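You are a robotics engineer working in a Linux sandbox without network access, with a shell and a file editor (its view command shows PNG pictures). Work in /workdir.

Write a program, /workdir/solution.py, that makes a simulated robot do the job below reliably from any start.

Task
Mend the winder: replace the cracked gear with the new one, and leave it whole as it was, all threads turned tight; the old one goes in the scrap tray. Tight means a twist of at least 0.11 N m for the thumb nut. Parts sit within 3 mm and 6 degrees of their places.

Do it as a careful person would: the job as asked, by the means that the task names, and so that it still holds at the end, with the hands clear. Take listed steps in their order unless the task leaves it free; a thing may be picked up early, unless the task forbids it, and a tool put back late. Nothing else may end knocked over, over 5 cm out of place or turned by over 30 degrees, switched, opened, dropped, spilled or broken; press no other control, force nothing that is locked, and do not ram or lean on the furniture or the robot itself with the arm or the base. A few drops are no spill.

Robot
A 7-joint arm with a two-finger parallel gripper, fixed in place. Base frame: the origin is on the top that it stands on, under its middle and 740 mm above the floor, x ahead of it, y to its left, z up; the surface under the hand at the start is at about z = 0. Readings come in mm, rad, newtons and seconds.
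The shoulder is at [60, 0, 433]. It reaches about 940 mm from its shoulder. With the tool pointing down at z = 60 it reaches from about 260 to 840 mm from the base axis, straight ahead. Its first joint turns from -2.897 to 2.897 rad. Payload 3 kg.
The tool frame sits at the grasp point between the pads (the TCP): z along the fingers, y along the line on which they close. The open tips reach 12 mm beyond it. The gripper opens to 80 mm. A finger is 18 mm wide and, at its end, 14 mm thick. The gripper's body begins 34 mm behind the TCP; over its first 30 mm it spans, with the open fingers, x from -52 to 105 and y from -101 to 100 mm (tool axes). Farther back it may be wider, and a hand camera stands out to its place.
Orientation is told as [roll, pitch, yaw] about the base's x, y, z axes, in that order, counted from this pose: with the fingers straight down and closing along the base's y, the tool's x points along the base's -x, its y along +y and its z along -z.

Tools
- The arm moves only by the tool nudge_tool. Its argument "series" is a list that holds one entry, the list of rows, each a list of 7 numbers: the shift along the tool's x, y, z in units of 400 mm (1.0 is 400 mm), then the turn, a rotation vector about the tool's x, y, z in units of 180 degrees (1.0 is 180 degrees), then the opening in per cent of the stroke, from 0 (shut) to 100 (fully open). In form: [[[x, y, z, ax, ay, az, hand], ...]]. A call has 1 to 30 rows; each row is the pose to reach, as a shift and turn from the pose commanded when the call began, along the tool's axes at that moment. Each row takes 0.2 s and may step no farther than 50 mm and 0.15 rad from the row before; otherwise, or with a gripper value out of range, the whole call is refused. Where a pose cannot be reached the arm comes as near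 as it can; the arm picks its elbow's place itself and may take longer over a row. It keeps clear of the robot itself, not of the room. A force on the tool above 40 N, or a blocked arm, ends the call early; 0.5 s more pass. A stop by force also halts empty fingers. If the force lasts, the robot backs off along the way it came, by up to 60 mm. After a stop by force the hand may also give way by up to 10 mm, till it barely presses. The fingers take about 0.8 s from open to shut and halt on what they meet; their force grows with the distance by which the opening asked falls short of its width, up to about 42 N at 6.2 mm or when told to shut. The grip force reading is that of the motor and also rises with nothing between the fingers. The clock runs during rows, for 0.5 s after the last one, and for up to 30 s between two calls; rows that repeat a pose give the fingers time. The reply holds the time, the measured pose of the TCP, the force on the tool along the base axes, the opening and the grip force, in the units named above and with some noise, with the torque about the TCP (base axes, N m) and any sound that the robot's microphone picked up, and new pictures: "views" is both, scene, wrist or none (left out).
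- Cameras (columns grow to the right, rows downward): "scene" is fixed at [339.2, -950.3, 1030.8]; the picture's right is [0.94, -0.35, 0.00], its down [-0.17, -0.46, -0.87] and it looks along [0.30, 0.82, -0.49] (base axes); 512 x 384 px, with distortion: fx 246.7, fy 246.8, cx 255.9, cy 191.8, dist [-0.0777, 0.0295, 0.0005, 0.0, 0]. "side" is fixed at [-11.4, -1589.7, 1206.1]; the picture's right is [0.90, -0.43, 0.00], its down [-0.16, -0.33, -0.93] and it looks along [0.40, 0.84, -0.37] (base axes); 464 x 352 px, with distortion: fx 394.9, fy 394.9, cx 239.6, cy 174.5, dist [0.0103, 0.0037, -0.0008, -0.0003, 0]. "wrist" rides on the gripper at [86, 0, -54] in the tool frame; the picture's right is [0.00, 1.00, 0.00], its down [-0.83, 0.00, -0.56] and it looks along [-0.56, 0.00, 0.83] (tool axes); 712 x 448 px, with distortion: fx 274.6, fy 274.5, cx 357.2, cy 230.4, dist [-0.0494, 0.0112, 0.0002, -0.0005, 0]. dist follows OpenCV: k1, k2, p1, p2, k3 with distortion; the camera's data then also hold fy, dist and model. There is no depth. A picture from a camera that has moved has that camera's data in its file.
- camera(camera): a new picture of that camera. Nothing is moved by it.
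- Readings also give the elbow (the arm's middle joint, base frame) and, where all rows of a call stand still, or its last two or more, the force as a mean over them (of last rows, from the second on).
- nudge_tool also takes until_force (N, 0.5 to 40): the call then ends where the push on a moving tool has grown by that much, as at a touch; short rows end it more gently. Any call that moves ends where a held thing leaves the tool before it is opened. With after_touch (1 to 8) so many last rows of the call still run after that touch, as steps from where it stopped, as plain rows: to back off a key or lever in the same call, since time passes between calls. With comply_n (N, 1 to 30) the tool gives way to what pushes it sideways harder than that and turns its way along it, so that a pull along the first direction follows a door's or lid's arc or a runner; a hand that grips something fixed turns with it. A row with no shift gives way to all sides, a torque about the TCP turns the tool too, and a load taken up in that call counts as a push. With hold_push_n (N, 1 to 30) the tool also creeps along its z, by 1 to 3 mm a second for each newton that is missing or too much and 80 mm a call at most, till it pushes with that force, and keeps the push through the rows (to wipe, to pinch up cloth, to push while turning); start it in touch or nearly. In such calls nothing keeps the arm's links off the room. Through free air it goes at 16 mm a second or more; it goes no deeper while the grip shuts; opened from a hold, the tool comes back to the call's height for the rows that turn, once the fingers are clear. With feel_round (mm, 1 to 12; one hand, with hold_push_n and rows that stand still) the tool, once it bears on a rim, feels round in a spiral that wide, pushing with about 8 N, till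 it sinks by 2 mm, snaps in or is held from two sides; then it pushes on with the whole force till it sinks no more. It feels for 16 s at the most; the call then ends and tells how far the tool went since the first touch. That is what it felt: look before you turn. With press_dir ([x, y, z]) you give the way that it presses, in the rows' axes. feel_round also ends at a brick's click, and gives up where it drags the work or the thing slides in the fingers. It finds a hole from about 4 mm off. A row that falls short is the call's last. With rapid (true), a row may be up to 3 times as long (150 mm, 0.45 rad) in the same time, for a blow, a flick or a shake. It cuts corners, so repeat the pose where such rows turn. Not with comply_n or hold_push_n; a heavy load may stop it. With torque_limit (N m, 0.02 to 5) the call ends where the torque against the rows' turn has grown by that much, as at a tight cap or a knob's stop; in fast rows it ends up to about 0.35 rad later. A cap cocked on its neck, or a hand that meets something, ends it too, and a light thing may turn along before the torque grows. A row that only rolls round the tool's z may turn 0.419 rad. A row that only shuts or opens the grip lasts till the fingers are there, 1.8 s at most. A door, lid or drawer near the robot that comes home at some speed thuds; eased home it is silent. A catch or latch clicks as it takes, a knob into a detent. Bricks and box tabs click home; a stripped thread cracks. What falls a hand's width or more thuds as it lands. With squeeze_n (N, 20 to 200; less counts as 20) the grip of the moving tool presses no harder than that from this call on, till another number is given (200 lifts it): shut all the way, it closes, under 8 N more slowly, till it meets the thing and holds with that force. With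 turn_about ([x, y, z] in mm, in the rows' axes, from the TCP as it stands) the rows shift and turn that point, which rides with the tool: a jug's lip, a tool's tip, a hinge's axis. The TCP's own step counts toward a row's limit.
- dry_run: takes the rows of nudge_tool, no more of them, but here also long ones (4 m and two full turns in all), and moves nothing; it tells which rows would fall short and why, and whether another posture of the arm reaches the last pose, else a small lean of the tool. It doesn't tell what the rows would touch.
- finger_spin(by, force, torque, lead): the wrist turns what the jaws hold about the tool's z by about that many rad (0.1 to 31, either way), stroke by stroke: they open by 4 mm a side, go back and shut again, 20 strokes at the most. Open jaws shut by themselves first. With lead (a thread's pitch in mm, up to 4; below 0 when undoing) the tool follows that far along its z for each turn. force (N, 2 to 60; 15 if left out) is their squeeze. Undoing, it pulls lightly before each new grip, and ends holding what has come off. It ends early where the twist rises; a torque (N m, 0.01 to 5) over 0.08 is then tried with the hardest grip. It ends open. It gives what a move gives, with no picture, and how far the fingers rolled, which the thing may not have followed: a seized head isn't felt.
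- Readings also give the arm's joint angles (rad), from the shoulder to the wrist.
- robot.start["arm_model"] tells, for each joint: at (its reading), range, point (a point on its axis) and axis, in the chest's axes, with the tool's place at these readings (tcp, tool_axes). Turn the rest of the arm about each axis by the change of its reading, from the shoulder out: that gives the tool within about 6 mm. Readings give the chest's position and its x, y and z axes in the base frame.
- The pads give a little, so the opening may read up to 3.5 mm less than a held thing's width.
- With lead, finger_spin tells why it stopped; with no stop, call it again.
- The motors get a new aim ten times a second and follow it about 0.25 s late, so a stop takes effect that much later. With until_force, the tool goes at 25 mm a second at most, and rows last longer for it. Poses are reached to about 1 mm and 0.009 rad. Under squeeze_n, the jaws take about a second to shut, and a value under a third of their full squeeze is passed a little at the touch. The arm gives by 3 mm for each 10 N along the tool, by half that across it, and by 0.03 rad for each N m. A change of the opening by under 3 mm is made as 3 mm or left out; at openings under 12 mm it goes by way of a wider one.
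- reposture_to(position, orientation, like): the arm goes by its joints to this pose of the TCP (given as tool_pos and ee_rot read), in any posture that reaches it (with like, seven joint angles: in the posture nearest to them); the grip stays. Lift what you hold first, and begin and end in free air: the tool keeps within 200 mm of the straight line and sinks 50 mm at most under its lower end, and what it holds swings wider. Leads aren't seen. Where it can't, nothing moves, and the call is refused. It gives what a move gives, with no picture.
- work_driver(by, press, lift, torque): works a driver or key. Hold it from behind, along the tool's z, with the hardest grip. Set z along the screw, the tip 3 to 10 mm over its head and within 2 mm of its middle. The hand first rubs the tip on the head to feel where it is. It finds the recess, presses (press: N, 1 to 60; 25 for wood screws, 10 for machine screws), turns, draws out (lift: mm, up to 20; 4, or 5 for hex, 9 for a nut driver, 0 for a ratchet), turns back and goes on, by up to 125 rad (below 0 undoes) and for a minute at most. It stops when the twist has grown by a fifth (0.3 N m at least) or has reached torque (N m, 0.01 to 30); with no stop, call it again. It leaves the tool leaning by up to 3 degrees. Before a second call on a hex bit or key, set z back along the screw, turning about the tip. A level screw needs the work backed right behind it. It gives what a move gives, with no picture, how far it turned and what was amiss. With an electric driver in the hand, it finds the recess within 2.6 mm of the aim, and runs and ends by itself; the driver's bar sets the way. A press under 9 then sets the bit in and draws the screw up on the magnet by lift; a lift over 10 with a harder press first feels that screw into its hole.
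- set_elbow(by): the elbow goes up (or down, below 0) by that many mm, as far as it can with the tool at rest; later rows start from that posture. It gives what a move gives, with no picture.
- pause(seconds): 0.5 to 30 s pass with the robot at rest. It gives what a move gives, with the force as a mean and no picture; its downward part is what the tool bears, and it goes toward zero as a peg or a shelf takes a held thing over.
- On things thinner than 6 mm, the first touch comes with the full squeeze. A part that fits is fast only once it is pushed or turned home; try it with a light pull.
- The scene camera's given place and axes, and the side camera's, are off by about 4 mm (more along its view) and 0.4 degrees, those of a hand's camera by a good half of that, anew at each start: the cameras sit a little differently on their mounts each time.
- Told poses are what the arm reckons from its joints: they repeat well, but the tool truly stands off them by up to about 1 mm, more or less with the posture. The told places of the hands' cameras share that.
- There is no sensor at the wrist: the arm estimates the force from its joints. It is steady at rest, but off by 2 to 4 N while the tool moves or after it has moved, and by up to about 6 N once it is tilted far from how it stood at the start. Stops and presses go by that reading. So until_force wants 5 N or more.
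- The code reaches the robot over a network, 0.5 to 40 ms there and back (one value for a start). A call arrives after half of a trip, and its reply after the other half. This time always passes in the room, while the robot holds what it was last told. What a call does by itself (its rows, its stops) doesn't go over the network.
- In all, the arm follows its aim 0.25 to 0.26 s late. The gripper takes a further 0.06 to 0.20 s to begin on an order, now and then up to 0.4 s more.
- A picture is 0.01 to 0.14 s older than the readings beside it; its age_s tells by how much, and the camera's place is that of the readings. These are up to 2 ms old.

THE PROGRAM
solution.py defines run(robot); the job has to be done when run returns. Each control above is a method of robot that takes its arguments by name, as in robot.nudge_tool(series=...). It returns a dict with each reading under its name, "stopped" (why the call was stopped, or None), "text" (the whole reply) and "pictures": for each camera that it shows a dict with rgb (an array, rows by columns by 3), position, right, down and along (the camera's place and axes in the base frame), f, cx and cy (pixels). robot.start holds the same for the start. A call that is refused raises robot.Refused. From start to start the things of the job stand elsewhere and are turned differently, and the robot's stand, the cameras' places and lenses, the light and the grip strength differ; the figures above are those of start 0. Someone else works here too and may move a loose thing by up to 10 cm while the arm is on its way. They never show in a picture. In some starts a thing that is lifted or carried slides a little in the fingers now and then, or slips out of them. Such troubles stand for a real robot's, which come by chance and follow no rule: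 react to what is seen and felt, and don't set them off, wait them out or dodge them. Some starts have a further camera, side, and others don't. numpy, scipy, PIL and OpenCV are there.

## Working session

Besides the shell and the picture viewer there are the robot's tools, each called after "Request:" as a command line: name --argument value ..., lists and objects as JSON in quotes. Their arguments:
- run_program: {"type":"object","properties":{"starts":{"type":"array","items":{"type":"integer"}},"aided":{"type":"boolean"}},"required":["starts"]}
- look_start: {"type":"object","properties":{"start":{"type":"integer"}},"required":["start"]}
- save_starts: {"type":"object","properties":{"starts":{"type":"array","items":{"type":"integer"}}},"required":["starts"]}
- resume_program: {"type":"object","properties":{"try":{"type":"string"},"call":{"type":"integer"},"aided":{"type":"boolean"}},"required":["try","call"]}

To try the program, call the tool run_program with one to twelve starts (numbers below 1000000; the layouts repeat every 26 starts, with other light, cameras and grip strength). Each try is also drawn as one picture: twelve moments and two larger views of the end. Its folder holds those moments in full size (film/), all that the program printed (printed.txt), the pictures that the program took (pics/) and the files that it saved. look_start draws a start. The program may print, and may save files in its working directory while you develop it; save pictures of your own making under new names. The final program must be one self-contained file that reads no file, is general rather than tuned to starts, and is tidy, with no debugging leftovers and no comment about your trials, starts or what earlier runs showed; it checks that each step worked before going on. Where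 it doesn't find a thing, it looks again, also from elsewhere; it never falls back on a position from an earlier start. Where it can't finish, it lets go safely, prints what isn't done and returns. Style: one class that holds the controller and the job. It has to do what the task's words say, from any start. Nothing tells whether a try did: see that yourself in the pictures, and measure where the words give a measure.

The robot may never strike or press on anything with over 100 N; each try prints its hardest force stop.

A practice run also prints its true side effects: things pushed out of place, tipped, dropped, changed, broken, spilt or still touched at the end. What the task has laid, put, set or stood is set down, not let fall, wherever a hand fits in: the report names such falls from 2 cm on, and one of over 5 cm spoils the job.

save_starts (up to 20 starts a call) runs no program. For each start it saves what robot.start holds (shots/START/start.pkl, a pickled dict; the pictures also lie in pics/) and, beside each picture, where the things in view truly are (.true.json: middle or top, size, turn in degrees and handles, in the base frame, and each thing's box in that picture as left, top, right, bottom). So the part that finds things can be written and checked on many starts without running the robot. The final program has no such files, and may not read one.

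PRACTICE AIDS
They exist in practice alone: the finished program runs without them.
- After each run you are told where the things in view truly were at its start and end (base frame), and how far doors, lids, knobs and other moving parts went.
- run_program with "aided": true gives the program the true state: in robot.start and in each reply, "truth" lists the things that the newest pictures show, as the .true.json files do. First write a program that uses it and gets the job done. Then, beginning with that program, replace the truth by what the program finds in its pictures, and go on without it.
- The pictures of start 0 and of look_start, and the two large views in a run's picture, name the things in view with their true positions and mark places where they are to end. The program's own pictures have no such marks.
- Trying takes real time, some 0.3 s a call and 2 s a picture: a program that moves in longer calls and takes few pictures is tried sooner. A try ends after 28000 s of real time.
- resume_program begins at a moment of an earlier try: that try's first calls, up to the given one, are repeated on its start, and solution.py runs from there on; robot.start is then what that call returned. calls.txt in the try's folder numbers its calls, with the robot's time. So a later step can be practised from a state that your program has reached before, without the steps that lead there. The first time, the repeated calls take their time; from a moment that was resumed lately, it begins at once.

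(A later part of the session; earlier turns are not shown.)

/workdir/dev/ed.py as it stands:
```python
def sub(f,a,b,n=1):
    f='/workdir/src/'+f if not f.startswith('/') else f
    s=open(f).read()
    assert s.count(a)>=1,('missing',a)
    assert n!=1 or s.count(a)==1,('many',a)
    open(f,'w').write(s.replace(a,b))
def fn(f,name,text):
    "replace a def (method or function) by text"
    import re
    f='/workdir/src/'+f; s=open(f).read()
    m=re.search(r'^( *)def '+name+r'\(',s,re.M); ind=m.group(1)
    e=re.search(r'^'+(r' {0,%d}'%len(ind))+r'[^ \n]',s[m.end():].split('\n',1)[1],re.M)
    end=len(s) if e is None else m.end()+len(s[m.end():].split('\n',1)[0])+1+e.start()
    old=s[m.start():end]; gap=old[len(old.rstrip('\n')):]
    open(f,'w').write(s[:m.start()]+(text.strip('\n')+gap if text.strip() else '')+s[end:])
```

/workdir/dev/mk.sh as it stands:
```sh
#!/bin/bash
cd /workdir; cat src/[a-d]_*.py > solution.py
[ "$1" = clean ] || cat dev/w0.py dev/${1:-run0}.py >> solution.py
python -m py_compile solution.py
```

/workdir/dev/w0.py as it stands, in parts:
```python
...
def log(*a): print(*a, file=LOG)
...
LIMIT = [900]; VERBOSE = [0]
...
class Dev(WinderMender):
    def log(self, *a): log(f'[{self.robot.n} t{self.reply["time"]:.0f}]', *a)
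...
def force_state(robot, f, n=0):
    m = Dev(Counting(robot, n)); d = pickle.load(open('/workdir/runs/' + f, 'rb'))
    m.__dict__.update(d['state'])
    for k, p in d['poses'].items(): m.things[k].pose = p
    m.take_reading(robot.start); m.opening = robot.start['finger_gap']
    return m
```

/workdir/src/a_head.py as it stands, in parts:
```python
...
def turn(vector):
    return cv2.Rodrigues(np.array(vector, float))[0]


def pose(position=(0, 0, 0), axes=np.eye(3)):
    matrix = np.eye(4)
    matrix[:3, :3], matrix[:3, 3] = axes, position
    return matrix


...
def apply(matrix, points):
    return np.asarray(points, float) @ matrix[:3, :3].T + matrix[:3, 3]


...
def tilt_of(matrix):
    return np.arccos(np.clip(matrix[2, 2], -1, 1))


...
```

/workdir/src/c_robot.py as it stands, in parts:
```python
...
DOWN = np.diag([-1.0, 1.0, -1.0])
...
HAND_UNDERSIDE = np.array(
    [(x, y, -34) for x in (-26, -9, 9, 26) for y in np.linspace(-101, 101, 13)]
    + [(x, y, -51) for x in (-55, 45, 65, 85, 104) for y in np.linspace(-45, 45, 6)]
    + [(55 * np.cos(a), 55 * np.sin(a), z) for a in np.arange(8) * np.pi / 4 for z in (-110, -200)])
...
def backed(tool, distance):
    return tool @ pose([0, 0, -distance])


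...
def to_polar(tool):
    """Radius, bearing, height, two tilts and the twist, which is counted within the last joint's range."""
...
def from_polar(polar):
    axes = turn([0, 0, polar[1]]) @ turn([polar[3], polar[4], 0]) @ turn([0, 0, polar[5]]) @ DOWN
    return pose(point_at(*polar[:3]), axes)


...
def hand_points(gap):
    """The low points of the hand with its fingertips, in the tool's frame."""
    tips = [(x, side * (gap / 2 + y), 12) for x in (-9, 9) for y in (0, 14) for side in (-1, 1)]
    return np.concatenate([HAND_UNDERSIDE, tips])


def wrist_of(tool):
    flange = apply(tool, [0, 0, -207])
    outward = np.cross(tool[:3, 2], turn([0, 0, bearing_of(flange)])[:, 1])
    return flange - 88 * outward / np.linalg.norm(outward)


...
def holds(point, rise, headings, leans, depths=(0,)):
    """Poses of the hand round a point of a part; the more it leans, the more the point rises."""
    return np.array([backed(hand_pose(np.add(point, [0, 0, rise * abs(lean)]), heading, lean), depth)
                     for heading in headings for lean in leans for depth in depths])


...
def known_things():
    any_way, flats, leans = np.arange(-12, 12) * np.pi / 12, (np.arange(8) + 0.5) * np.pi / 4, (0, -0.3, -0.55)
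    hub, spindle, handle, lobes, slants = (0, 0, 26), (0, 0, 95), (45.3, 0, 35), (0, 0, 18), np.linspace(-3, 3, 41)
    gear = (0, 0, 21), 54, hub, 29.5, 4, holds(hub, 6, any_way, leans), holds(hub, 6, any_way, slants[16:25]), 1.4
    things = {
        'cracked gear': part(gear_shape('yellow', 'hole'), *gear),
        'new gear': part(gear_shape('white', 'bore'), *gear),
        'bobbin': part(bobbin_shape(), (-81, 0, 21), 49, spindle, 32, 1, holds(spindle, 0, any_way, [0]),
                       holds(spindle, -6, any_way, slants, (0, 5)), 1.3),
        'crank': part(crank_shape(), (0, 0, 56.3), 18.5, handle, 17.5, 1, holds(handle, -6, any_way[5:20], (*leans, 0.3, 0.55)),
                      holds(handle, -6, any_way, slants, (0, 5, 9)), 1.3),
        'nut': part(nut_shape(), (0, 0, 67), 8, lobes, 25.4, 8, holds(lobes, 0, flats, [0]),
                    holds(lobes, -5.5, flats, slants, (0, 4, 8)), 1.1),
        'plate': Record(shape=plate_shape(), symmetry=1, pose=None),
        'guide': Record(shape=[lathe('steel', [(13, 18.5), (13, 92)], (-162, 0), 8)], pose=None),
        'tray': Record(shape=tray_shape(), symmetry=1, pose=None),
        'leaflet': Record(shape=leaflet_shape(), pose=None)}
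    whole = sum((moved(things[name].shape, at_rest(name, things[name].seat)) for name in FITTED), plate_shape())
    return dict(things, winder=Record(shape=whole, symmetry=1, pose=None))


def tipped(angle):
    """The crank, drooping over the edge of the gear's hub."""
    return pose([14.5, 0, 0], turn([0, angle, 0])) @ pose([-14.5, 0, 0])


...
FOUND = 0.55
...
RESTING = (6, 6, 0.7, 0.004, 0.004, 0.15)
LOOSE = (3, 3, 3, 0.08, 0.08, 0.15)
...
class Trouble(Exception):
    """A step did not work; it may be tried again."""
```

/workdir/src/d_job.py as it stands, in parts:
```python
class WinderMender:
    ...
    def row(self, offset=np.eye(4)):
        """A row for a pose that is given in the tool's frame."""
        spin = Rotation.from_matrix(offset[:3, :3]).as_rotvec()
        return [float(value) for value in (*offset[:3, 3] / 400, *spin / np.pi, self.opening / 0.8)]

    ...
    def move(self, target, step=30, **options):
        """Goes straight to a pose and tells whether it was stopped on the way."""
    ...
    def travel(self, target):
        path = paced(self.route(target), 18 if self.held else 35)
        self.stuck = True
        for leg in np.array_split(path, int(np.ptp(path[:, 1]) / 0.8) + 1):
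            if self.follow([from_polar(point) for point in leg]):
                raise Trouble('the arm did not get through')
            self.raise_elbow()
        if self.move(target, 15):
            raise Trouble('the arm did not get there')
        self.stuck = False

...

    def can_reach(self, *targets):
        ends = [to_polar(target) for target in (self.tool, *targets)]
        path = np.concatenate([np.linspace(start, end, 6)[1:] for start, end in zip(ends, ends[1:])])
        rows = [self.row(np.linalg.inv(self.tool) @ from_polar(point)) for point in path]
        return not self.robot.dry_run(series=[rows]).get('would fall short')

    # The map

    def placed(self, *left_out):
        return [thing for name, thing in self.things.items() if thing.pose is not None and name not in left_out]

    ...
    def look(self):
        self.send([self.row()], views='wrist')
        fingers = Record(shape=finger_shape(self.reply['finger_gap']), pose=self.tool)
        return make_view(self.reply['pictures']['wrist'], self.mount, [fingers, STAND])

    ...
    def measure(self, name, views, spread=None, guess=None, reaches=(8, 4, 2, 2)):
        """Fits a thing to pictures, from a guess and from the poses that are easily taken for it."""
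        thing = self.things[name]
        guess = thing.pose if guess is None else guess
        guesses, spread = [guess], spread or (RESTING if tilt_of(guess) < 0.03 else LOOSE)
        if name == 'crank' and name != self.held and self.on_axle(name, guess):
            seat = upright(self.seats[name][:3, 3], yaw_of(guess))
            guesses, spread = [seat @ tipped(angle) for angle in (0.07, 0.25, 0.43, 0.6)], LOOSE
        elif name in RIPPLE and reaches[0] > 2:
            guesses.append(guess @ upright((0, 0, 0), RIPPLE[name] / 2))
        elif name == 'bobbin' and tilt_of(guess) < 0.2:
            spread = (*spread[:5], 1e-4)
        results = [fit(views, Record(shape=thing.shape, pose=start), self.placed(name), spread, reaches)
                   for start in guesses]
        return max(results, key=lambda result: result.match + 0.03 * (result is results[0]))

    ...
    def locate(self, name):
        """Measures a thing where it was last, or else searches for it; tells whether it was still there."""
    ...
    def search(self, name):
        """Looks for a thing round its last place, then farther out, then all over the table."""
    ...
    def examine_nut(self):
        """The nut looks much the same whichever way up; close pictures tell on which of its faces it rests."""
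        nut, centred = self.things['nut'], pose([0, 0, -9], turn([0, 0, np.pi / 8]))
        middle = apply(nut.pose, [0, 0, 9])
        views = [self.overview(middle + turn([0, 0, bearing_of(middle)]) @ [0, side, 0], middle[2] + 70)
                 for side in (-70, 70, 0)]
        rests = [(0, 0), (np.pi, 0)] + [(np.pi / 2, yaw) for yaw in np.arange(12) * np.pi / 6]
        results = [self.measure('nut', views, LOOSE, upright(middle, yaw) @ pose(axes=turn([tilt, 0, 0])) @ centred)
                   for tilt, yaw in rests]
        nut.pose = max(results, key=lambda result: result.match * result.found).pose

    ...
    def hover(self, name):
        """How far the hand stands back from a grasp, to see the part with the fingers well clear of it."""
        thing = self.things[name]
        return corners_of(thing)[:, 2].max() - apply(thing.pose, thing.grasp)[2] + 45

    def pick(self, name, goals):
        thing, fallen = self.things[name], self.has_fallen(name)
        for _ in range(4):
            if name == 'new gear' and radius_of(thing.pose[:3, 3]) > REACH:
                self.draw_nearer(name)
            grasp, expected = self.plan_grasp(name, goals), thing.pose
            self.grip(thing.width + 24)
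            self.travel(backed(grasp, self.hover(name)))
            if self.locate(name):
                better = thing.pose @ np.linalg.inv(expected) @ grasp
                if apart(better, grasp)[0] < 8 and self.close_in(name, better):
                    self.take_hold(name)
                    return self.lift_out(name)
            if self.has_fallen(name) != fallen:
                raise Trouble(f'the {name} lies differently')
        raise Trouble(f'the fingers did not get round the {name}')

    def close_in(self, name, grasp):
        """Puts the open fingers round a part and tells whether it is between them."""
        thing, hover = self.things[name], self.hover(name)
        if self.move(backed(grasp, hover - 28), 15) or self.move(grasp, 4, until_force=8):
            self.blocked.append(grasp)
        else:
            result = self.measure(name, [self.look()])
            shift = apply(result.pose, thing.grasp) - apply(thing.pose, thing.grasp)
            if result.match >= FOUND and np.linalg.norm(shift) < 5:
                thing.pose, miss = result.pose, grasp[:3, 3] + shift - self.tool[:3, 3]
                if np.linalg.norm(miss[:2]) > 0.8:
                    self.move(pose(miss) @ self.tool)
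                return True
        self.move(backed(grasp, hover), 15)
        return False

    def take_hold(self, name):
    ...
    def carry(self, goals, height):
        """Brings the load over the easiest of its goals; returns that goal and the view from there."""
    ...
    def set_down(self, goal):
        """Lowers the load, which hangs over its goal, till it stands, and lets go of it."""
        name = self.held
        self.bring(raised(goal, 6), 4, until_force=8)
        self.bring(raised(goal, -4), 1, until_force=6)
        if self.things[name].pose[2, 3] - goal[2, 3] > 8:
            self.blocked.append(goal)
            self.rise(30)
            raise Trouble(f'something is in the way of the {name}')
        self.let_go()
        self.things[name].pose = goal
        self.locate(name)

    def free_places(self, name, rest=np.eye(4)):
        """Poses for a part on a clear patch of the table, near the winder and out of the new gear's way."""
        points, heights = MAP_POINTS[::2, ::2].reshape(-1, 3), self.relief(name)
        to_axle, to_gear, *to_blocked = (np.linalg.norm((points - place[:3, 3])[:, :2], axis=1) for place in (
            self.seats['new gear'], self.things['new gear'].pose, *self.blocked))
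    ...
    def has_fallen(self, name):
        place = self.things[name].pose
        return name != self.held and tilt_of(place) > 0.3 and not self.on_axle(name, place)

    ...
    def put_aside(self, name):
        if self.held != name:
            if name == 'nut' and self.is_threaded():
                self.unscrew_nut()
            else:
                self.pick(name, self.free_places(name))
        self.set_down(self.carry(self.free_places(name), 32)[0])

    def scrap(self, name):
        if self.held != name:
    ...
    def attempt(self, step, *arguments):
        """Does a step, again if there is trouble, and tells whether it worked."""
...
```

```bash
cd /workdir; head -60 runs/038_start59/log.txt | cut -c1-260
```

```text
[269 t417]   grasp nut [610.43  -0.69  17.61  -0.    -0.    -0.09] hold (0.0,0.0,18.0 y-22.5 t0.0)
[272 t422]   travel [610.42  -0.69  62.66  -0.    -0.    -0.09] q [-0.69  0.83 -0.    1.89 -0.02  0.42  0.11]
[273 t422]   measure nut v273 0.84 (532.0,-387.5,-0.6 y-21.6 t0.0) moved [ 0.35  0.01 -0.18] true [531.0, -387.0, 9.0] y-22.0 t0
[276 t426]   measure nut v276 0.88 (532.2,-387.1,-0.0 y-21.9 t0.0) moved [0.11 0.33 0.53] true [531.0, -387.0, 9.0] y-22.0 t0
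[278 t428]   measure nut v278 0.90 (531.5,-388.0,-0.0 y-22.2 t0.7) moved [-0.61 -0.88 -0.  ] true [531.0, -387.0, 9.0] y-22.0 t1
   [282] nudge_tool {}  tool_pos: [603.0, -310.4, 119.9] | force: [0.2, -0.2, -1.0] | heard: thud
[283 t434] DROP nut 0 (603.2,-310.8,102.8 y38.4 t0.7) d 56 []
[283 t434] TROUBLE dropped
[286 t438]   travel [653.77  -0.68 224.     0.     0.18   0.  ] q [-0.74  0.66  0.08  1.62 -0.06  1.04  0.03]
[289 t441]   travel [653.77  -0.36 224.    -0.     0.18   0.  ] q [-0.51  0.67  0.17  1.62 -0.12  1.04  0.07]
[292 t444]   travel [645.83  -0.52 224.     0.     0.19   0.  ] q [-0.64  0.65  0.14  1.65 -0.09  1.04  0.06]
[295 t453]   travel [668.07  -0.74  80.25   0.     0.16   0.  ] q [-0.77  0.97  0.04  1.48 -0.04  0.86  0.02]
[298 t456]   travel [668.07  -0.52  80.95  -0.     0.16   0.  ] q [-0.61  0.98  0.11  1.48 -0.13  0.86  0.07]
[301 t459]   travel [664.28  -0.63  80.25  -0.     0.17   0.  ] q [-0.69  0.96  0.07  1.5  -0.09  0.84  0.05]
[302 t460]   examine nut v302 True best 0.89 [ 603.23 -310.75  102.76] 130 (579.9,-378.8,17.8 y-27.4 t179.4) true [580.0, -378.0, 9.0] y-28.0 t180 cpu 8.6
[303 t460]   grasp nut [645.5   -0.63  23.09   0.08   0.29  -0.24] hold (2.1,0.9,-5.3 y22.5 t163.3)
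[306 t468]   travel [663.36  -0.64  83.42   0.08   0.29  -0.23] q [-0.71  1.03  0.07  1.35  0.01  1.06  0.2 ]
[307 t469]   measure nut v307 0.85 (579.8,-378.4,17.1 y-27.8 t172.0) moved [-0.08  0.38 -0.68] true [580.0, -378.0, 9.0] y-28.0 t180
[310 t473]   measure nut v310 0.80 (579.5,-378.4,17.7 y-28.7 t175.7) moved [-0.25 -0.    0.61] true [580.0, -378.0, 9.0] y-28.0 t180
[313 t476]   measure nut v313 0.72 (579.1,-379.0,17.8 y-27.7 t175.2) moved [-0.45 -0.6   0.06] true [579.0, -379.0, 9.0] y-28.0 t180
[317 t482]   travel [514.12  -0.86  55.31  -0.08   0.23   0.37] q [-0.87  0.73  0.02  2.08 -0.18  0.57 -0.21]
[318 t482]   measure nut v318 0.85 (396.0,-387.8,49.9 y-4.9 t177.5) moved [ 0.12 -0.35 -0.79] true [395.0, -387.0, 42.0] y-5.0 t175
   [320] nudge_tool {'until_force': 6} STOP tool_pos: [396.2, -388.3, 23.5] | force: [-0.4, 0.5, -0.7] | stopped in row 10: the force on the tool changed by as much as was asked; the commanded pose now lies on the row's line, as far along as the tool got
[320 t487]   let go nut (395.9,-388.3,17.5 y-5.0 t179.2) [-0.4, 0.5, -0.7] [-0.01, 0.04, 0.08] [-0.894, 0.81, 0.031, 2.061, -0.166, 0.471, -0.227]
[323 t491]   measure nut v323 0.81 (395.2,-388.1,17.2 y-4.5 t177.9) moved [-0.82  0.   -0.88] 
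[324 t491]   grasp nut [514.91  -0.85  18.53  -0.65   0.27   1.16] hold (5.0,-2.1,-1.1 y-22.5 t137.5)
[327 t501]   travel [532.05  -0.78  66.65  -0.63   0.32   1.09] q [-0.56  0.84 -0.07  1.83 -0.61  1.01 -0.45]
[328 t501]   measure nut v328 0.85 (395.5,-388.0,18.6 y-5.0 t179.0) moved [0.29 0.09 1.4 ] 
[331 t506]   measure nut v331 0.88 (394.9,-388.1,18.9 y-5.6 t177.8) moved [-0.54 -0.06  0.28] 
[333 t508]   measure nut v333 0.86 (395.2,-388.2,18.5 y-5.3 t178.2) moved [ 0.28 -0.12 -0.41] true [395.0, -388.0, 9.0] y-5.0 t180
[337 t513]   travel [506.37  -0.86  57.05   0.03  -0.35   0.08] q [-0.71  0.78 -0.26  2.36 -0.55 -0.4   0.46]
[338 t514]   measure nut v338 0.77 (390.7,-382.8,52.2 y-88.6 t115.2) moved [ 1.04 -1.05  0.87] true [396.0, -388.0, 48.0] y-88.0 t116
   [340] nudge_tool {'until_force': 6} STOP tool_pos: [390.7, -381.8, 27.1] | force: [0.7, 1.3, -0.5] | stopped in row 7: the force on the tool changed by as much as was asked; the commanded pose now lies on the row's line, as far along as the tool got
[340 t518]   let go nut (390.1,-381.6,22.0 y-89.6 t115.2) [0.7, 1.3, -0.5] [-0.1, -0.04, -0.28] [-0.707, 0.88, -0.25, 2.313, -0.511, -0.449, 0.456]
[343 t521]   measure nut v343 0.63 (397.9,-389.9,16.0 y-81.3 t122.8) moved [ 8.16 -8.36 -3.1 ] 
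[344 t521]   grasp nut [528.91  -0.85  17.09  -0.05   0.64   0.12] hold (7.4,-3.1,10.3 y157.5 t85.9)
[348 t528]   travel [567.1   -0.85  68.12  -0.05   0.64   0.12] q [-1.05  1.04  0.27  1.43 -0.27  1.36  0.05]
[349 t529]   measure nut v349 0.64 (399.6,-391.1,13.3 y-79.6 t128.9) moved [ 1.62 -1.13 -2.69] 
   [351] nudge_tool {'until_force': 8} STOP tool_pos: [410.6, -402.3, 16.2] | force: [1.4, -0.7, 0.9] | stopped in row 10: the force on the tool changed by as much as was asked; the commanded pose now lies on the row's line, as far along as the tool got
[353 t534]   grasp nut [525.92  -0.85  16.34   0.01   0.3    3.23] hold (6.9,-2.8,4.3 y157.5 t111.7)
[358 t544]   travel [545.06  -0.86  77.54   0.01   0.3    3.23] q [-1.13  0.78  0.27  1.91 -0.28  0.8  -3.05]
[359 t545]   measure nut v359 0.70 (402.1,-392.4,14.0 y-99.9 t112.0) moved [ 2.54 -1.37  0.71] 
[362 t549]   measure nut v362 0.70 (401.4,-388.8,10.6 y-135.8 t105.0) moved [-0.72  3.68 -3.35] 
[365 t552]   measure nut v365 0.65 (400.2,-391.9,11.3 y-138.3 t103.0) moved [-1.26 -3.19  0.66] true [404.0, -398.0, 9.0] y-71.0 t179
[370 t561]   travel [521.41  -0.87  48.9    0.74   0.72   0.04] q [-1.03  1.11 -0.03  1.42  0.53  1.54 -0.52]
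[371 t562]   measure nut v371 0.69 (402.9,-394.9,41.9 y8.3 t59.9) moved [ 0.79 -0.03  0.37] true [398.0, -390.0, 46.0] y129.0 t119
   [375] nudge_tool {} STOP tool_pos: [395.4, -398.0, 71.6] | force: [2.3, 0.5, 0.4] | stopped in row 4: the force on the tool passed its limit at 64 N (the readings are from after the stop); the commanded pose is now the measured one
[375 t566]   travel [520.57  -0.87  46.96   0.98   0.73   0.08] q [-1.15  1.16  0.03  1.36  0.61  1.71 -0.61]
[377 t569]   travel [450.    -0.87 150.    -0.     0.     0.  ] q [-0.52  0.35 -0.29  2.53  0.34  0.3  -0.25]
   [381] nudge_tool {} STOP tool_pos: [336.2, -332.6, 100.3] | force: [3.7, 1.5, 0.8] | the wrist leant on something, up to 94 N | hardest press of base, trunk or arm so far: 49 N | stopped in row 4: the arm was blocked (hand on something outside); the command
[381 t576]   travel [429.73  -0.88  36.38   1.75   0.54  -1.13] q [-1.35  1.21  0.04  1.62  0.91  2.01  0.12]
[383 t581]   travel [450.    -0.88 150.    -0.     0.     0.  ] q [-0.52  0.35 -0.29  2.53  0.36  0.29 -0.26]
   [387] nudge_tool {} STOP tool_pos: [335.1, -330.4, 100.6] | force: [2.6, 2.7, 1.2] | the wrist leant on something, up to 37 N | hardest press of base, trunk or arm so far: 49 N | stopped in row 4: the arm was blocked (hand on something outside); the command
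[387 t587]   travel [429.73  -0.88  36.38   1.75   0.54  -1.13] q [-1.35  1.21  0.04  1.62  0.91  2.01  0.13]
[389 t592]   travel [450.    -0.88 150.    -0.     0.     0.  ] q [-0.52  0.35 -0.29  2.53  0.37  0.28 -0.27]
   [393] nudge_tool {} STOP tool_pos: [335.1, -330.8, 100.2] | force: [2.4, 2.9, 1.4] | the wrist leant on something, up to 22 N | hardest press of base, trunk or arm so far: 49 N | stopped in row 4: the arm was blocked; the commanded pose is now the measured 
[393 t598]   travel [429.73  -0.88  36.38   1.75   0.54  -1.13] q [-1.34  1.21  0.04  1.62  0.91  2.01  0.13]
[395 t603]   travel [450.    -0.88 150.    -0.     0.     0.  ] q [-0.51  0.35 -0.3   2.53  0.36  0.3  -0.27]
   [399] nudge_tool {} STOP tool_pos: [335.9, -331.1, 100.3] | force: [2.4, 2.7, 1.3] | the wrist leant on something, up to 22 N | hardest press of base, trunk or arm so far: 49 N | stopped in row 4: the arm was blocked; the commanded pose is now the measured 
[399 t610]   travel [429.73  -0.88  36.38   1.75   0.54  -1.13] q [-1.34  1.21  0.04  1.61  0.9   2.02  0.12]
```

```bash
cd /workdir; head -110 runs/039_start61/log.txt | cut -c1-200 | grep -v "travel" | tail -60
```

```text
[322 t482]   measure nut v322 0.86 (531.8,161.1,32.9 y40.9 t1.6) moved [-0.32  0.2   0.42] true [531.0, 160.0, 41.0] y86.0 t1
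[325 t485]   measure nut v325 0.86 (531.7,162.7,32.9 y40.3 t3.2) moved [ 0.05  1.68 -0.05] true [532.0, 162.0, 41.0] y86.0 t1
[330 t490] DROP nut 0 (531.3,162.1,65.9 y40.3 t3.3) d 71 []
[330 t490] TROUBLE dropped
[349 t516]   examine nut v349 True best 0.86 [531.31 162.05  65.87] 130 (532.3,161.6,32.8 y40.5 t0.6) true [532.0, 161.0, 41.0] y86.0 t1 cpu 9.2
[350 t516]   grasp nut [499.3    0.33  50.84   0.01   0.01  -0.8 ] hold (0.0,0.0,18.0 y-67.5 t0.0)
[354 t523]   measure nut v354 0.86 (532.8,161.7,32.5 y41.0 t0.7) moved [ 0.49  0.11 -0.3 ] true [532.0, 161.0, 41.0] y86.0 t1
[357 t526]   measure nut v357 0.90 (532.6,161.8,32.7 y40.9 t0.8) moved [-0.14  0.04  0.2 ] true [532.0, 161.0, 41.0] y86.0 t1
[359 t529]   measure nut v359 0.86 (532.7,162.1,32.7 y41.5 t2.8) moved [ 0.07  0.3  -0.04] true [532.0, 162.0, 41.0] y86.0 t1
   [365] nudge_tool {}  tool_pos: [531.9, 160.8, 222.8] | force: [-0.5, 2.8, 0.6] | mean force: [-0.4, 2.89, 0.43] | heard: thud
[366 t540] DROP nut 1.0 (545.5,165.9,212.9 y108.7 t55.4) d 63 []
[366 t540] TROUBLE dropped
[386 t568]   examine nut v386 True best 0.88 [545.53 165.87 212.86] 130 (594.4,129.9,0.0 y26.7 t0.0) true [594.0, 130.0, 9.0] y162.0 t0 cpu 7.7
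[387 t568]   grasp nut [549.99   0.24  18.    -0.     0.     1.41] hold (0.0,-0.0,18.0 y67.5 t0.0)
[391 t575]   measure nut v391 0.87 (595.0,129.9,0.0 y26.7 t0.0) moved [0.58 0.04 0.05] true [594.0, 130.0, 9.0] y162.0 t0
[394 t578]   measure nut v394 0.89 (594.9,129.6,0.7 y27.0 t0.1) moved [-0.12 -0.36  0.64] true [594.0, 130.0, 9.0] y162.0 t0
[397 t581]   measure nut v397 0.86 (595.7,130.1,0.6 y28.0 t0.6) moved [ 0.77  0.54 -0.04] true [595.0, 130.0, 9.0] y162.0 t0
   [401] nudge_tool {}  tool_pos: [510.4, 169.8, 121.6] | force: [0.6, 0.9, -1.6] | heard: thud
[402 t587] DROP nut 0 (510.7,170.0,103.6 y24.8 t0.4) d 44 []
[402 t587] TROUBLE dropped
[421 t616]   examine nut v421 True best 0.80 [510.7  170.05 103.65] 130 (550.0,153.9,0.0 y24.3 t0.0) true [550.0, 154.0, 9.0] y160.0 t0 cpu 9.7
[422 t616]   grasp nut [513.62   0.3   18.    -0.     0.    -1.06] hold (0.0,0.0,18.0 y-67.5 t0.0)
[426 t623]   measure nut v426 0.69 (551.0,153.8,-0.1 y24.1 t0.0) moved [ 0.93 -0.04 -0.09] true [550.0, 154.0, 9.0] y160.0 t0
[429 t626]   measure nut v429 0.00 (551.0,153.8,-0.1 y24.1 t0.0) moved [0. 0. 0.] 
[431 t628]   grasp nut [514.49   0.3   17.91   0.    -0.     1.29] hold (0.0,0.0,18.0 y67.5 t0.0)
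[435 t635]   measure nut v435 0.83 (550.2,154.4,0.4 y24.3 t0.0) moved [-0.81  0.6   0.46] true [550.0, 154.0, 9.0] y160.0 t0
   [436] nudge_tool {} STOP tool_pos: [550.7, 154.2, 44.2] | force: [-1.0, 0.6, -1.2] | stopped in row 2: the force on the tool passed its limit at 45 N (the readings are from after the stop); the com
[438 t637]   grasp nut [513.91   0.31  18.36   0.     0.    -1.06] hold (0.0,-0.0,18.0 y-67.5 t0.0)
[442 t644]   measure nut v442 0.74 (550.7,154.2,0.2 y25.4 t0.0) moved [ 0.52 -0.27 -0.19] true [550.0, 154.0, 9.0] y160.0 t0
[445 t648]   measure nut v445 0.00 (550.7,154.2,0.2 y25.4 t0.0) moved [0. 0. 0.] 
[447 t649]   grasp nut [514.32   0.3   18.17   0.     0.    -1.04] hold (0.0,0.0,18.0 y-67.5 t0.0)
[451 t652]   measure nut v451 0.75 (550.8,153.8,0.0 y26.2 t0.1) moved [ 0.17 -0.39 -0.14] true [550.0, 154.0, 9.0] y160.0 t0
[454 t656]   measure nut v454 0.00 (550.8,153.8,0.0 y26.2 t0.1) moved [0. 0. 0.] 
[455 t657] TROUBLE the fingers did not get round the nut
[456 t657]   grasp nut [514.36   0.3   18.04   0.     0.    -1.02] hold (0.0,-0.0,18.0 y-67.5 t0.0)
[460 t660]   measure nut v460 0.73 (550.8,153.9,-0.1 y26.9 t0.1) moved [-0.03  0.1  -0.17] true [550.0, 154.0, 9.0] y160.0 t0
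[463 t663]   measure nut v463 0.00 (550.8,153.9,-0.1 y26.9 t0.1) moved [0. 0. 0.] 
[465 t665]   grasp nut [514.37   0.3   17.86   0.     0.    -1.01] hold (0.0,-0.0,18.0 y-67.5 t0.0)
[469 t668]   measure nut v469 0.69 (550.9,153.7,-0.2 y23.5 t0.1) moved [ 0.12 -0.21 -0.03] true [550.0, 154.0, 9.0] y160.0 t0
[472 t671]   measure nut v472 0.00 (550.9,153.7,-0.2 y23.5 t0.1) moved [0. 0. 0.] 
[474 t673]   grasp nut [514.42   0.3   17.84   0.     0.    -1.07] hold (0.0,-0.0,18.0 y-67.5 t0.0)
[478 t676]   measure nut v478 0.71 (550.9,154.0,-0.2 y24.8 t0.1) moved [-0.05  0.29 -0.03] true [550.0, 154.0, 9.0] y160.0 t0
[481 t679]   measure nut v481 0.00 (550.9,154.0,-0.2 y24.8 t0.1) moved [0. 0. 0.] 
[483 t681]   grasp nut [514.46   0.3   17.81   0.     0.    -1.05] hold (0.0,0.0,18.0 y-67.5 t0.0)
[487 t684]   measure nut v487 0.68 (551.1,153.7,-0.2 y25.0 t0.1) moved [ 0.17 -0.3  -0.03] true [550.0, 154.0, 9.0] y160.0 t0
[490 t687]   measure nut v490 0.00 (551.1,153.7,-0.2 y25.0 t0.1) moved [0. 0. 0.] 
[491 t689] TROUBLE the fingers did not get round the nut
[492 t689]   grasp nut [514.54   0.3   17.78   0.     0.    -1.04] hold (0.0,0.0,18.0 y-67.5 t0.0)
[496 t692]   measure nut v496 0.69 (550.8,154.0,-0.2 y25.1 t0.1) moved [-0.22  0.35 -0.01] true [550.0, 154.0, 9.0] y160.0 t0
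[499 t695]   measure nut v499 0.00 (550.8,154.0,-0.2 y25.1 t0.1) moved [0. 0. 0.] 
[501 t696]   grasp nut [514.43   0.3   17.77   0.     0.    -1.04] hold (-0.0,0.0,18.0 y-67.5 t0.0)
[505 t700]   measure nut v505 0.70 (551.0,153.7,-0.2 y24.6 t0.1) moved [ 0.15 -0.32  0.02] true [550.0, 154.0, 9.0] y160.0 t0
[508 t703]   measure nut v508 0.00 (551.0,153.7,-0.2 y24.6 t0.1) moved [0. 0. 0.] 
[510 t704]   grasp nut [514.47   0.3   17.79   0.     0.    -1.05] hold (-0.0,0.0,18.0 y-67.5 t0.0)
[514 t708]   measure nut v514 0.73 (550.8,153.8,-0.3 y26.4 t0.1) moved [-0.19  0.09 -0.04] true [550.0, 154.0, 9.0] y160.0 t0
[517 t711]   measure nut v517 0.00 (550.8,153.8,-0.3 y26.4 t0.1) moved [0. 0. 0.] 
[519 t712]   grasp nut [514.32   0.3   17.74   0.    -0.    -1.02] hold (-0.0,-0.0,18.0 y-67.5 t0.0)
[523 t716]   measure nut v523 0.73 (551.1,153.8,-0.3 y24.9 t0.2) moved [ 0.36  0.04 -0.06] true [550.0, 154.0, 9.0] y160.0 t0
[526 t719]   measure nut v526 0.00 (551.1,153.8,-0.3 y24.9 t0.2) moved [0. 0. 0.] 
[527 t720] TROUBLE the fingers did not get round the nut
```

```bash
cd /workdir; python - <<'E'
import sys; sys.path.insert(0,'dev')
from ed import *
D,C='d_job.py','c_robot.py'
sub(D,"""        if self.move(target, 15):
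            raise Trouble('the arm did not get there')""","""        if self.move(target, 15, until_force=12):
            raise Trouble('the arm did not get there')""")
fn(D,'can_reach','''
    def can_reach(self, *targets):
        """Tells whether the arm gets through these poses with its hand and wrist over the table."""
        if any(apply(target, HAND_UNDERSIDE)[:, 2].min() < 0 or wrist_of(target)[2] < 80 for target in targets):
            return False
        ends = [to_polar(target) for target in (self.tool, *targets)]
        path = np.concatenate([np.linspace(start, end, 6)[1:] for start, end in zip(ends, ends[1:])])
        rows = [self.row(np.linalg.inv(self.tool) @ from_polar(point)) for point in path]
        return not self.robot.dry_run(series=[rows]).get('would fall short')
''')
sub(D,"""        guess = thing.pose if guess is None else guess
        guesses, spread = [guess], spread or (RESTING if tilt_of(guess) < 0.03 else LOOSE)
""","""        guess = thing.pose if guess is None else guess
        guesses, spread = [guess], spread or (RESTING if tilt_of(guess) < 0.03 or self.has_fallen(name) else LOOSE)
""")
sub(D,"""        rests = [(0, 0), (np.pi, 0)] + [(np.pi / 2, yaw) for yaw in np.arange(12) * np.pi / 6]
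""","""        rests = [(0, 0), (np.pi, 0), *product((0.93, np.pi / 2), np.arange(12) * np.pi / 6)]
""")
fn(D,'close_in','''
    def close_in(self, name, grasp):
        """Puts the open fingers round a part and tells whether it is between them."""
        thing = self.things[name]
        if not self.move(grasp, 4, until_force=8):
            result = self.measure(name, [self.look()])
            shift = apply(result.pose, thing.grasp) - apply(thing.pose, thing.grasp)
            if result.match >= FOUND and np.linalg.norm(shift) < 5:
                thing.pose, miss = result.pose, grasp[:3, 3] + shift - self.tool[:3, 3]
                if np.linalg.norm(miss[:2]) > 0.8:
                    self.move(pose(miss) @ self.tool)
                return True
        self.blocked.append(grasp)
        self.move(backed(grasp, self.hover(name)), 15)
        return False
''')
sub(D,"""        self.things[name].pose = goal
        self.locate(name)

""","""        self.things[name].pose = goal
        if tilt_of(goal) > 0.1:
            self.search(name)
        else:
            self.locate(name)

""")
sub(D,"""                self.pick(name, self.free_places(name))
        self.set_down(self.carry(self.free_places(name), 32)[0])
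""","""                self.pick(name, self.free_places(name))
        rest = tipped_up(DOWN @ self.in_hand[:3, :3], 0.7)
        self.set_down(self.carry(self.free_places(name, rest), 32)[0])
""")
sub(C,"""def tipped(angle):""",'''def tipped_up(axes, most):
    """A part's pose when it is turned from these axes toward upright, but by no more than an angle."""
    hinge = np.cross(axes[:, 2], [0, 0, 1])
    return pose(axes=turn(hinge / (np.linalg.norm(hinge) + 1e-9) * min(tilt_of(axes), most)) @ axes)


def tipped(angle):''')
sub(C,'''    """The low points of the hand with its fingertips, in the tool's frame."""
    tips = [(x, side * (gap / 2 + y), 12) for x in (-9, 9) for y in (0, 14) for side in (-1, 1)]
    return np.concatenate([HAND_UNDERSIDE, tips])''','''    """The low points of the hand with its fingertips and its camera's line of sight, in the tool's frame."""
    tips = [(x, side * (gap / 2 + y), 12) for x in (-9, 9) for y in (0, 14) for side in (-1, 1)]
    return np.concatenate([HAND_UNDERSIDE, tips, [(26, 0, -16), (44, 0, -28)]])''')
sub(C,"holds(lobes, -5.5, flats, slants, (0, 4, 8)), 1.1)","holds(lobes, -5.5, flats, slants, (0, 4, 8)), 1.35)")
E
grep -n "has_fallen" src/d_job.py
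```

```text
214:        guesses, spread = [guess], spread or (RESTING if tilt_of(guess) < 0.03 or self.has_fallen(name) else LOOSE)
364:        if self.has_fallen(name):
391:        thing, fallen = self.things[name], self.has_fallen(name)
403:            if self.has_fallen(name) != fallen:
528:    def has_fallen(self, name):
834:            if not self.held and self.has_fallen(name):
```

```bash
cd /workdir; bash dev/mk.sh x2; grep -c "" solution.py
```

```text
1759
```

Request:
resume_program --try "037_start59" --call 268 --aided true

```text
start 59: the program ran to its end; ended at 880 s after 512 calls; force stops 0; side effects: yw nut on the floor; picture: runs/040_start59/film.png
truly, at the start (base frame, mm): new gear middle [828.0, -373.0, 22.0], turned 154.0 degrees; bobbin middle [534.0, -260.0, 77.0], turned 0.0 degrees; crank middle [637.0, -260.0, 78.0], turned 0.0 degrees; thumb nut middle [615.0, -260.0, 76.0], turned 0.0 degrees; cracked gear middle [615.0, -260.0, 43.0], turned 0.0 degrees; scrap tray top [140.0, -340.0, 4.0], turned 0.0 degrees; scrap tray middle [140.0, -340.0, 11.0], turned 0.0 degrees
truly, at the end (base frame, mm): new gear middle [615.0, -260.0, 43.0], turned 180.0 degrees; bobbin middle [534.0, -259.0, 77.0], turned -3.0 degrees; crank middle [639.0, -261.0, 77.0], turned 0.0 degrees; cracked gear middle [137.0, -339.0, 26.0], turned -45.0 degrees; scrap tray top [140.0, -340.0, 4.0], turned 0.0 degrees; scrap tray middle [140.0, -340.0, 11.0], turned 0.0 degrees; leaflet middle [424.0, -38.0, 133.0], turned -5.0 degrees
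revived /workdir/runs/037_start59/state8.pkl
Trouble: dropped.
Trouble: dropped.
Trouble: dropped.
Trouble: dropped.
Trouble: dropped.
Trouble: the nut is out of reach.
Trouble: the nut is out of reach.
Trouble: the nut is out of reach.
Trouble: the nut is out of reach.
Trouble: the nut is out of reach.
Trouble: the nut is out of reach.
Trouble: the nut is out of reach.
Trouble: the nut is out of reach.
Trouble: the nut is out of reach.
```

```bash
cd /workdir; grep -v "travel" runs/040_start59/log.txt | grep "DROP\|examine\|TROUBLE\|let go\|grasp\|STOP" | cut -c1-190 | head -50
```

```text
[269 t417]   grasp nut [610.43  -0.69  17.61  -0.    -0.    -0.09] hold (0.0,0.0,18.0 y-22.5 t0.0)
[282 t435] DROP nut 0 (603.0,-308.8,103.2 y39.0 t0.2) d 56 []
[282 t435] TROUBLE dropped
[301 t461]   examine nut v301 True best 0.87 [ 603.04 -308.85  103.22] 130 (588.9,-337.1,0.0 y20.0 t0.0) true [588.0, -337.0, 9.0] y21.0 t0 cpu 9.3
[302 t461]   grasp nut [627.15  -0.57  18.    -0.     0.     2.09] hold (-0.0,0.0,18.0 y67.5 t0.0)
[316 t485] DROP nut 0 (600.2,-323.8,102.6 y12.3 t0.6) d 76 []
[316 t485] TROUBLE dropped
[335 t514]   examine nut v335 True best 0.89 [ 600.15 -323.8   102.64] 130 (588.6,-337.5,0.0 y20.8 t0.0) true [588.0, -337.0, 9.0] y21.0 t0 cpu 10.0
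[336 t514]   grasp nut [627.13  -0.57  18.    -0.     0.     2.89] hold (0.0,0.0,18.0 y112.5 t0.0)
   [343] nudge_tool {'until_force': 8} STOP tool_pos: [588.4, -336.9, 44.4] | force: [-0.4, 0.1, 0.7] | stopped in row 7: the force on the tool changed by as much as was asked; the commanded
[345 t531]   grasp nut [626.34  -0.57  17.74  -0.    -0.     0.54] hold (0.0,0.0,18.0 y-22.5 t0.0)
   [350] nudge_tool {'until_force': 8} STOP tool_pos: [588.7, -337.2, 44.5] | force: [0.1, 0.2, 0.3] | stopped in row 7: the force on the tool changed by as much as was asked; the commanded 
[352 t543]   grasp nut [627.77  -0.57  17.57   0.    -0.     2.11] hold (-0.0,0.0,18.0 y67.5 t0.0)
[369 t570] DROP nut 1.0 (510.5,-289.2,231.4 y-117.7 t58.7) d 18 []
[369 t570] TROUBLE dropped
[390 t600]   examine nut v390 True best 0.87 [ 510.53 -289.16  231.37] 130 (536.7,-398.2,12.3 y46.7 t86.3) true [543.0, -404.0, 13.0] y-135.0 t90 cpu 10.0
[391 t600]   grasp nut [636.82  -0.7   20.29   0.01   0.46   3.05] hold (2.7,6.4,16.2 y67.5 t60.2)
   [414] nudge_tool {'until_force': 6} STOP tool_pos: [401.1, -392.5, 18.5] | force: [2.3, -0.4, 0.1] | stopped in row 9: the force on the tool changed by as much as was asked; the commanded
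[414 t638]   let go nut (397.2,-389.3,1.4 y-112.7 t8.8) [2.3, -0.4, 0.1] [0.0, 0.13, 0.27] [-0.723, 1.229, -0.154, 1.25, 0.089, 1.583, -0.124]
[435 t668]   examine nut v435 True best 0.86 [ 397.12 -389.12    1.45] 130 (398.4,-390.5,0.0 y22.4 t0.0) true [398.0, -390.0, 9.0] y68.0 t0 cpu 9.4
[436 t668]   grasp nut [516.74  -0.86  18.    -0.     0.     0.07] hold (0.0,0.0,18.0 y-67.5 t0.0)
[449 t688] DROP nut 0 (610.1,-277.3,103.3 y107.7 t0.1) d 23 []
[449 t688] TROUBLE dropped
[468 t715]   examine nut v468 True best 0.89 [ 610.12 -277.29  103.29] 130 (584.6,-358.5,0.0 y32.7 t0.0) true [584.0, -358.0, 9.0] y168.0 t0 cpu 9.6
[469 t715]   grasp nut [635.42  -0.6   18.    -0.     0.     2.35] hold (0.0,0.0,18.0 y67.5 t0.0)
[493 t755]   examine nut v493 True best 0.89 [ 584.62 -358.51    0.  ] 130 (550.2,-406.6,0.0 y33.3 t0.0) true [550.0, -406.0, 9.0] y168.0 t0 cpu 9.7
[494 t755]   grasp nut [636.89  -0.69  18.    -0.     0.     0.1 ] hold (0.0,0.0,18.0 y-67.5 t0.0)
[508 t776] DROP nut -0.9 (449.7,-323.2,105.2 y-21.9 t51.7) d 21 ['heard: thud, thud']
[508 t776] TROUBLE dropped
[518 t787]   examine nut v518 False best 0.00 [ 449.74 -323.21  105.17] 130 (449.7,-323.2,105.2 y-21.9 t51.7)  cpu 5.1
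[527 t801]   examine nut v527 False best 0.14 [ 449.74 -323.21  105.17] 260 (449.7,-323.2,105.2 y-21.9 t51.7)  cpu 4.7
[555 t844]   examine nut v555 True best 0.64 [ 109.23 -117.78    0.07] 80 (114.5,-108.8,59.7 y-20.9 t49.8)  cpu 8.0
```

```bash
cd /workdir; sed -n '278,286p' runs/038_start59/calls.txt; wc -l runs/038_start59/calls.txt; cat > dev/x1.py <<'E'


def run(robot):
    LIMIT[0] = 2500
    m = force_state(robot, '037_start59/state8.pkl', 283)
    m.things['nut'].pose = pose((603.2, -310.8, 102.8)); m.lost = 'nut'
    m.save = lambda k: None
    m.tighten_nut = lambda: None
    m.attempt(m.screw_on, 'nut')
    m.log('LEFT')
E
bash dev/mk.sh x1
```

```text
278 427.9 s nudge_tool
279 429.1 s nudge_tool
280 429.2 s dry_run
281 431.3 s nudge_tool
282 432.4 s nudge_tool
283 433.5 s nudge_tool
284 434.7 s nudge_tool
285 436.9 s nudge_tool
286 437.6 s nudge_tool
442 runs/038_start59/calls.txt
```

Request:
resume_program --try "038_start59" --call 283 --aided true

```text
start 59: the program ran to its end; ended at 693 s after 173 calls; force stops 0; side effects: yw nut is still touched; picture: runs/041_start59/film.png
truly, at the start (base frame, mm): new gear middle [828.0, -373.0, 22.0], turned 154.0 degrees; bobbin middle [534.0, -260.0, 77.0], turned 0.0 degrees; crank middle [637.0, -260.0, 78.0], turned 0.0 degrees; thumb nut middle [615.0, -260.0, 76.0], turned 0.0 degrees; cracked gear middle [615.0, -260.0, 43.0], turned 0.0 degrees; scrap tray top [140.0, -340.0, 4.0], turned 0.0 degrees; scrap tray middle [140.0, -340.0, 11.0], turned 0.0 degrees
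truly, at the end (base frame, mm): new gear middle [615.0, -259.0, 43.0], turned -180.0 degrees; bobbin middle [534.0, -260.0, 77.0], turned -3.0 degrees; crank middle [639.0, -259.0, 77.0], turned 0.0 degrees; thumb nut middle [463.0, -197.0, 142.0], turned 79.0 degrees; cracked gear middle [137.0, -339.0, 26.0], turned -45.0 degrees; scrap tray top [140.0, -340.0, 4.0], turned 0.0 degrees; leaflet middle [424.0, -38.0, 133.0], turned -5.0 degrees; scrap tray middle [140.0, -340.0, 11.0], turned 0.0 degrees
Trouble: the arm did not get there.
Trouble: the place for the nut is out of reach.
Trouble: the place for the nut is out of reach.
Trouble: the place for the nut is out of reach.
Trouble: the place for the nut is out of reach.
```

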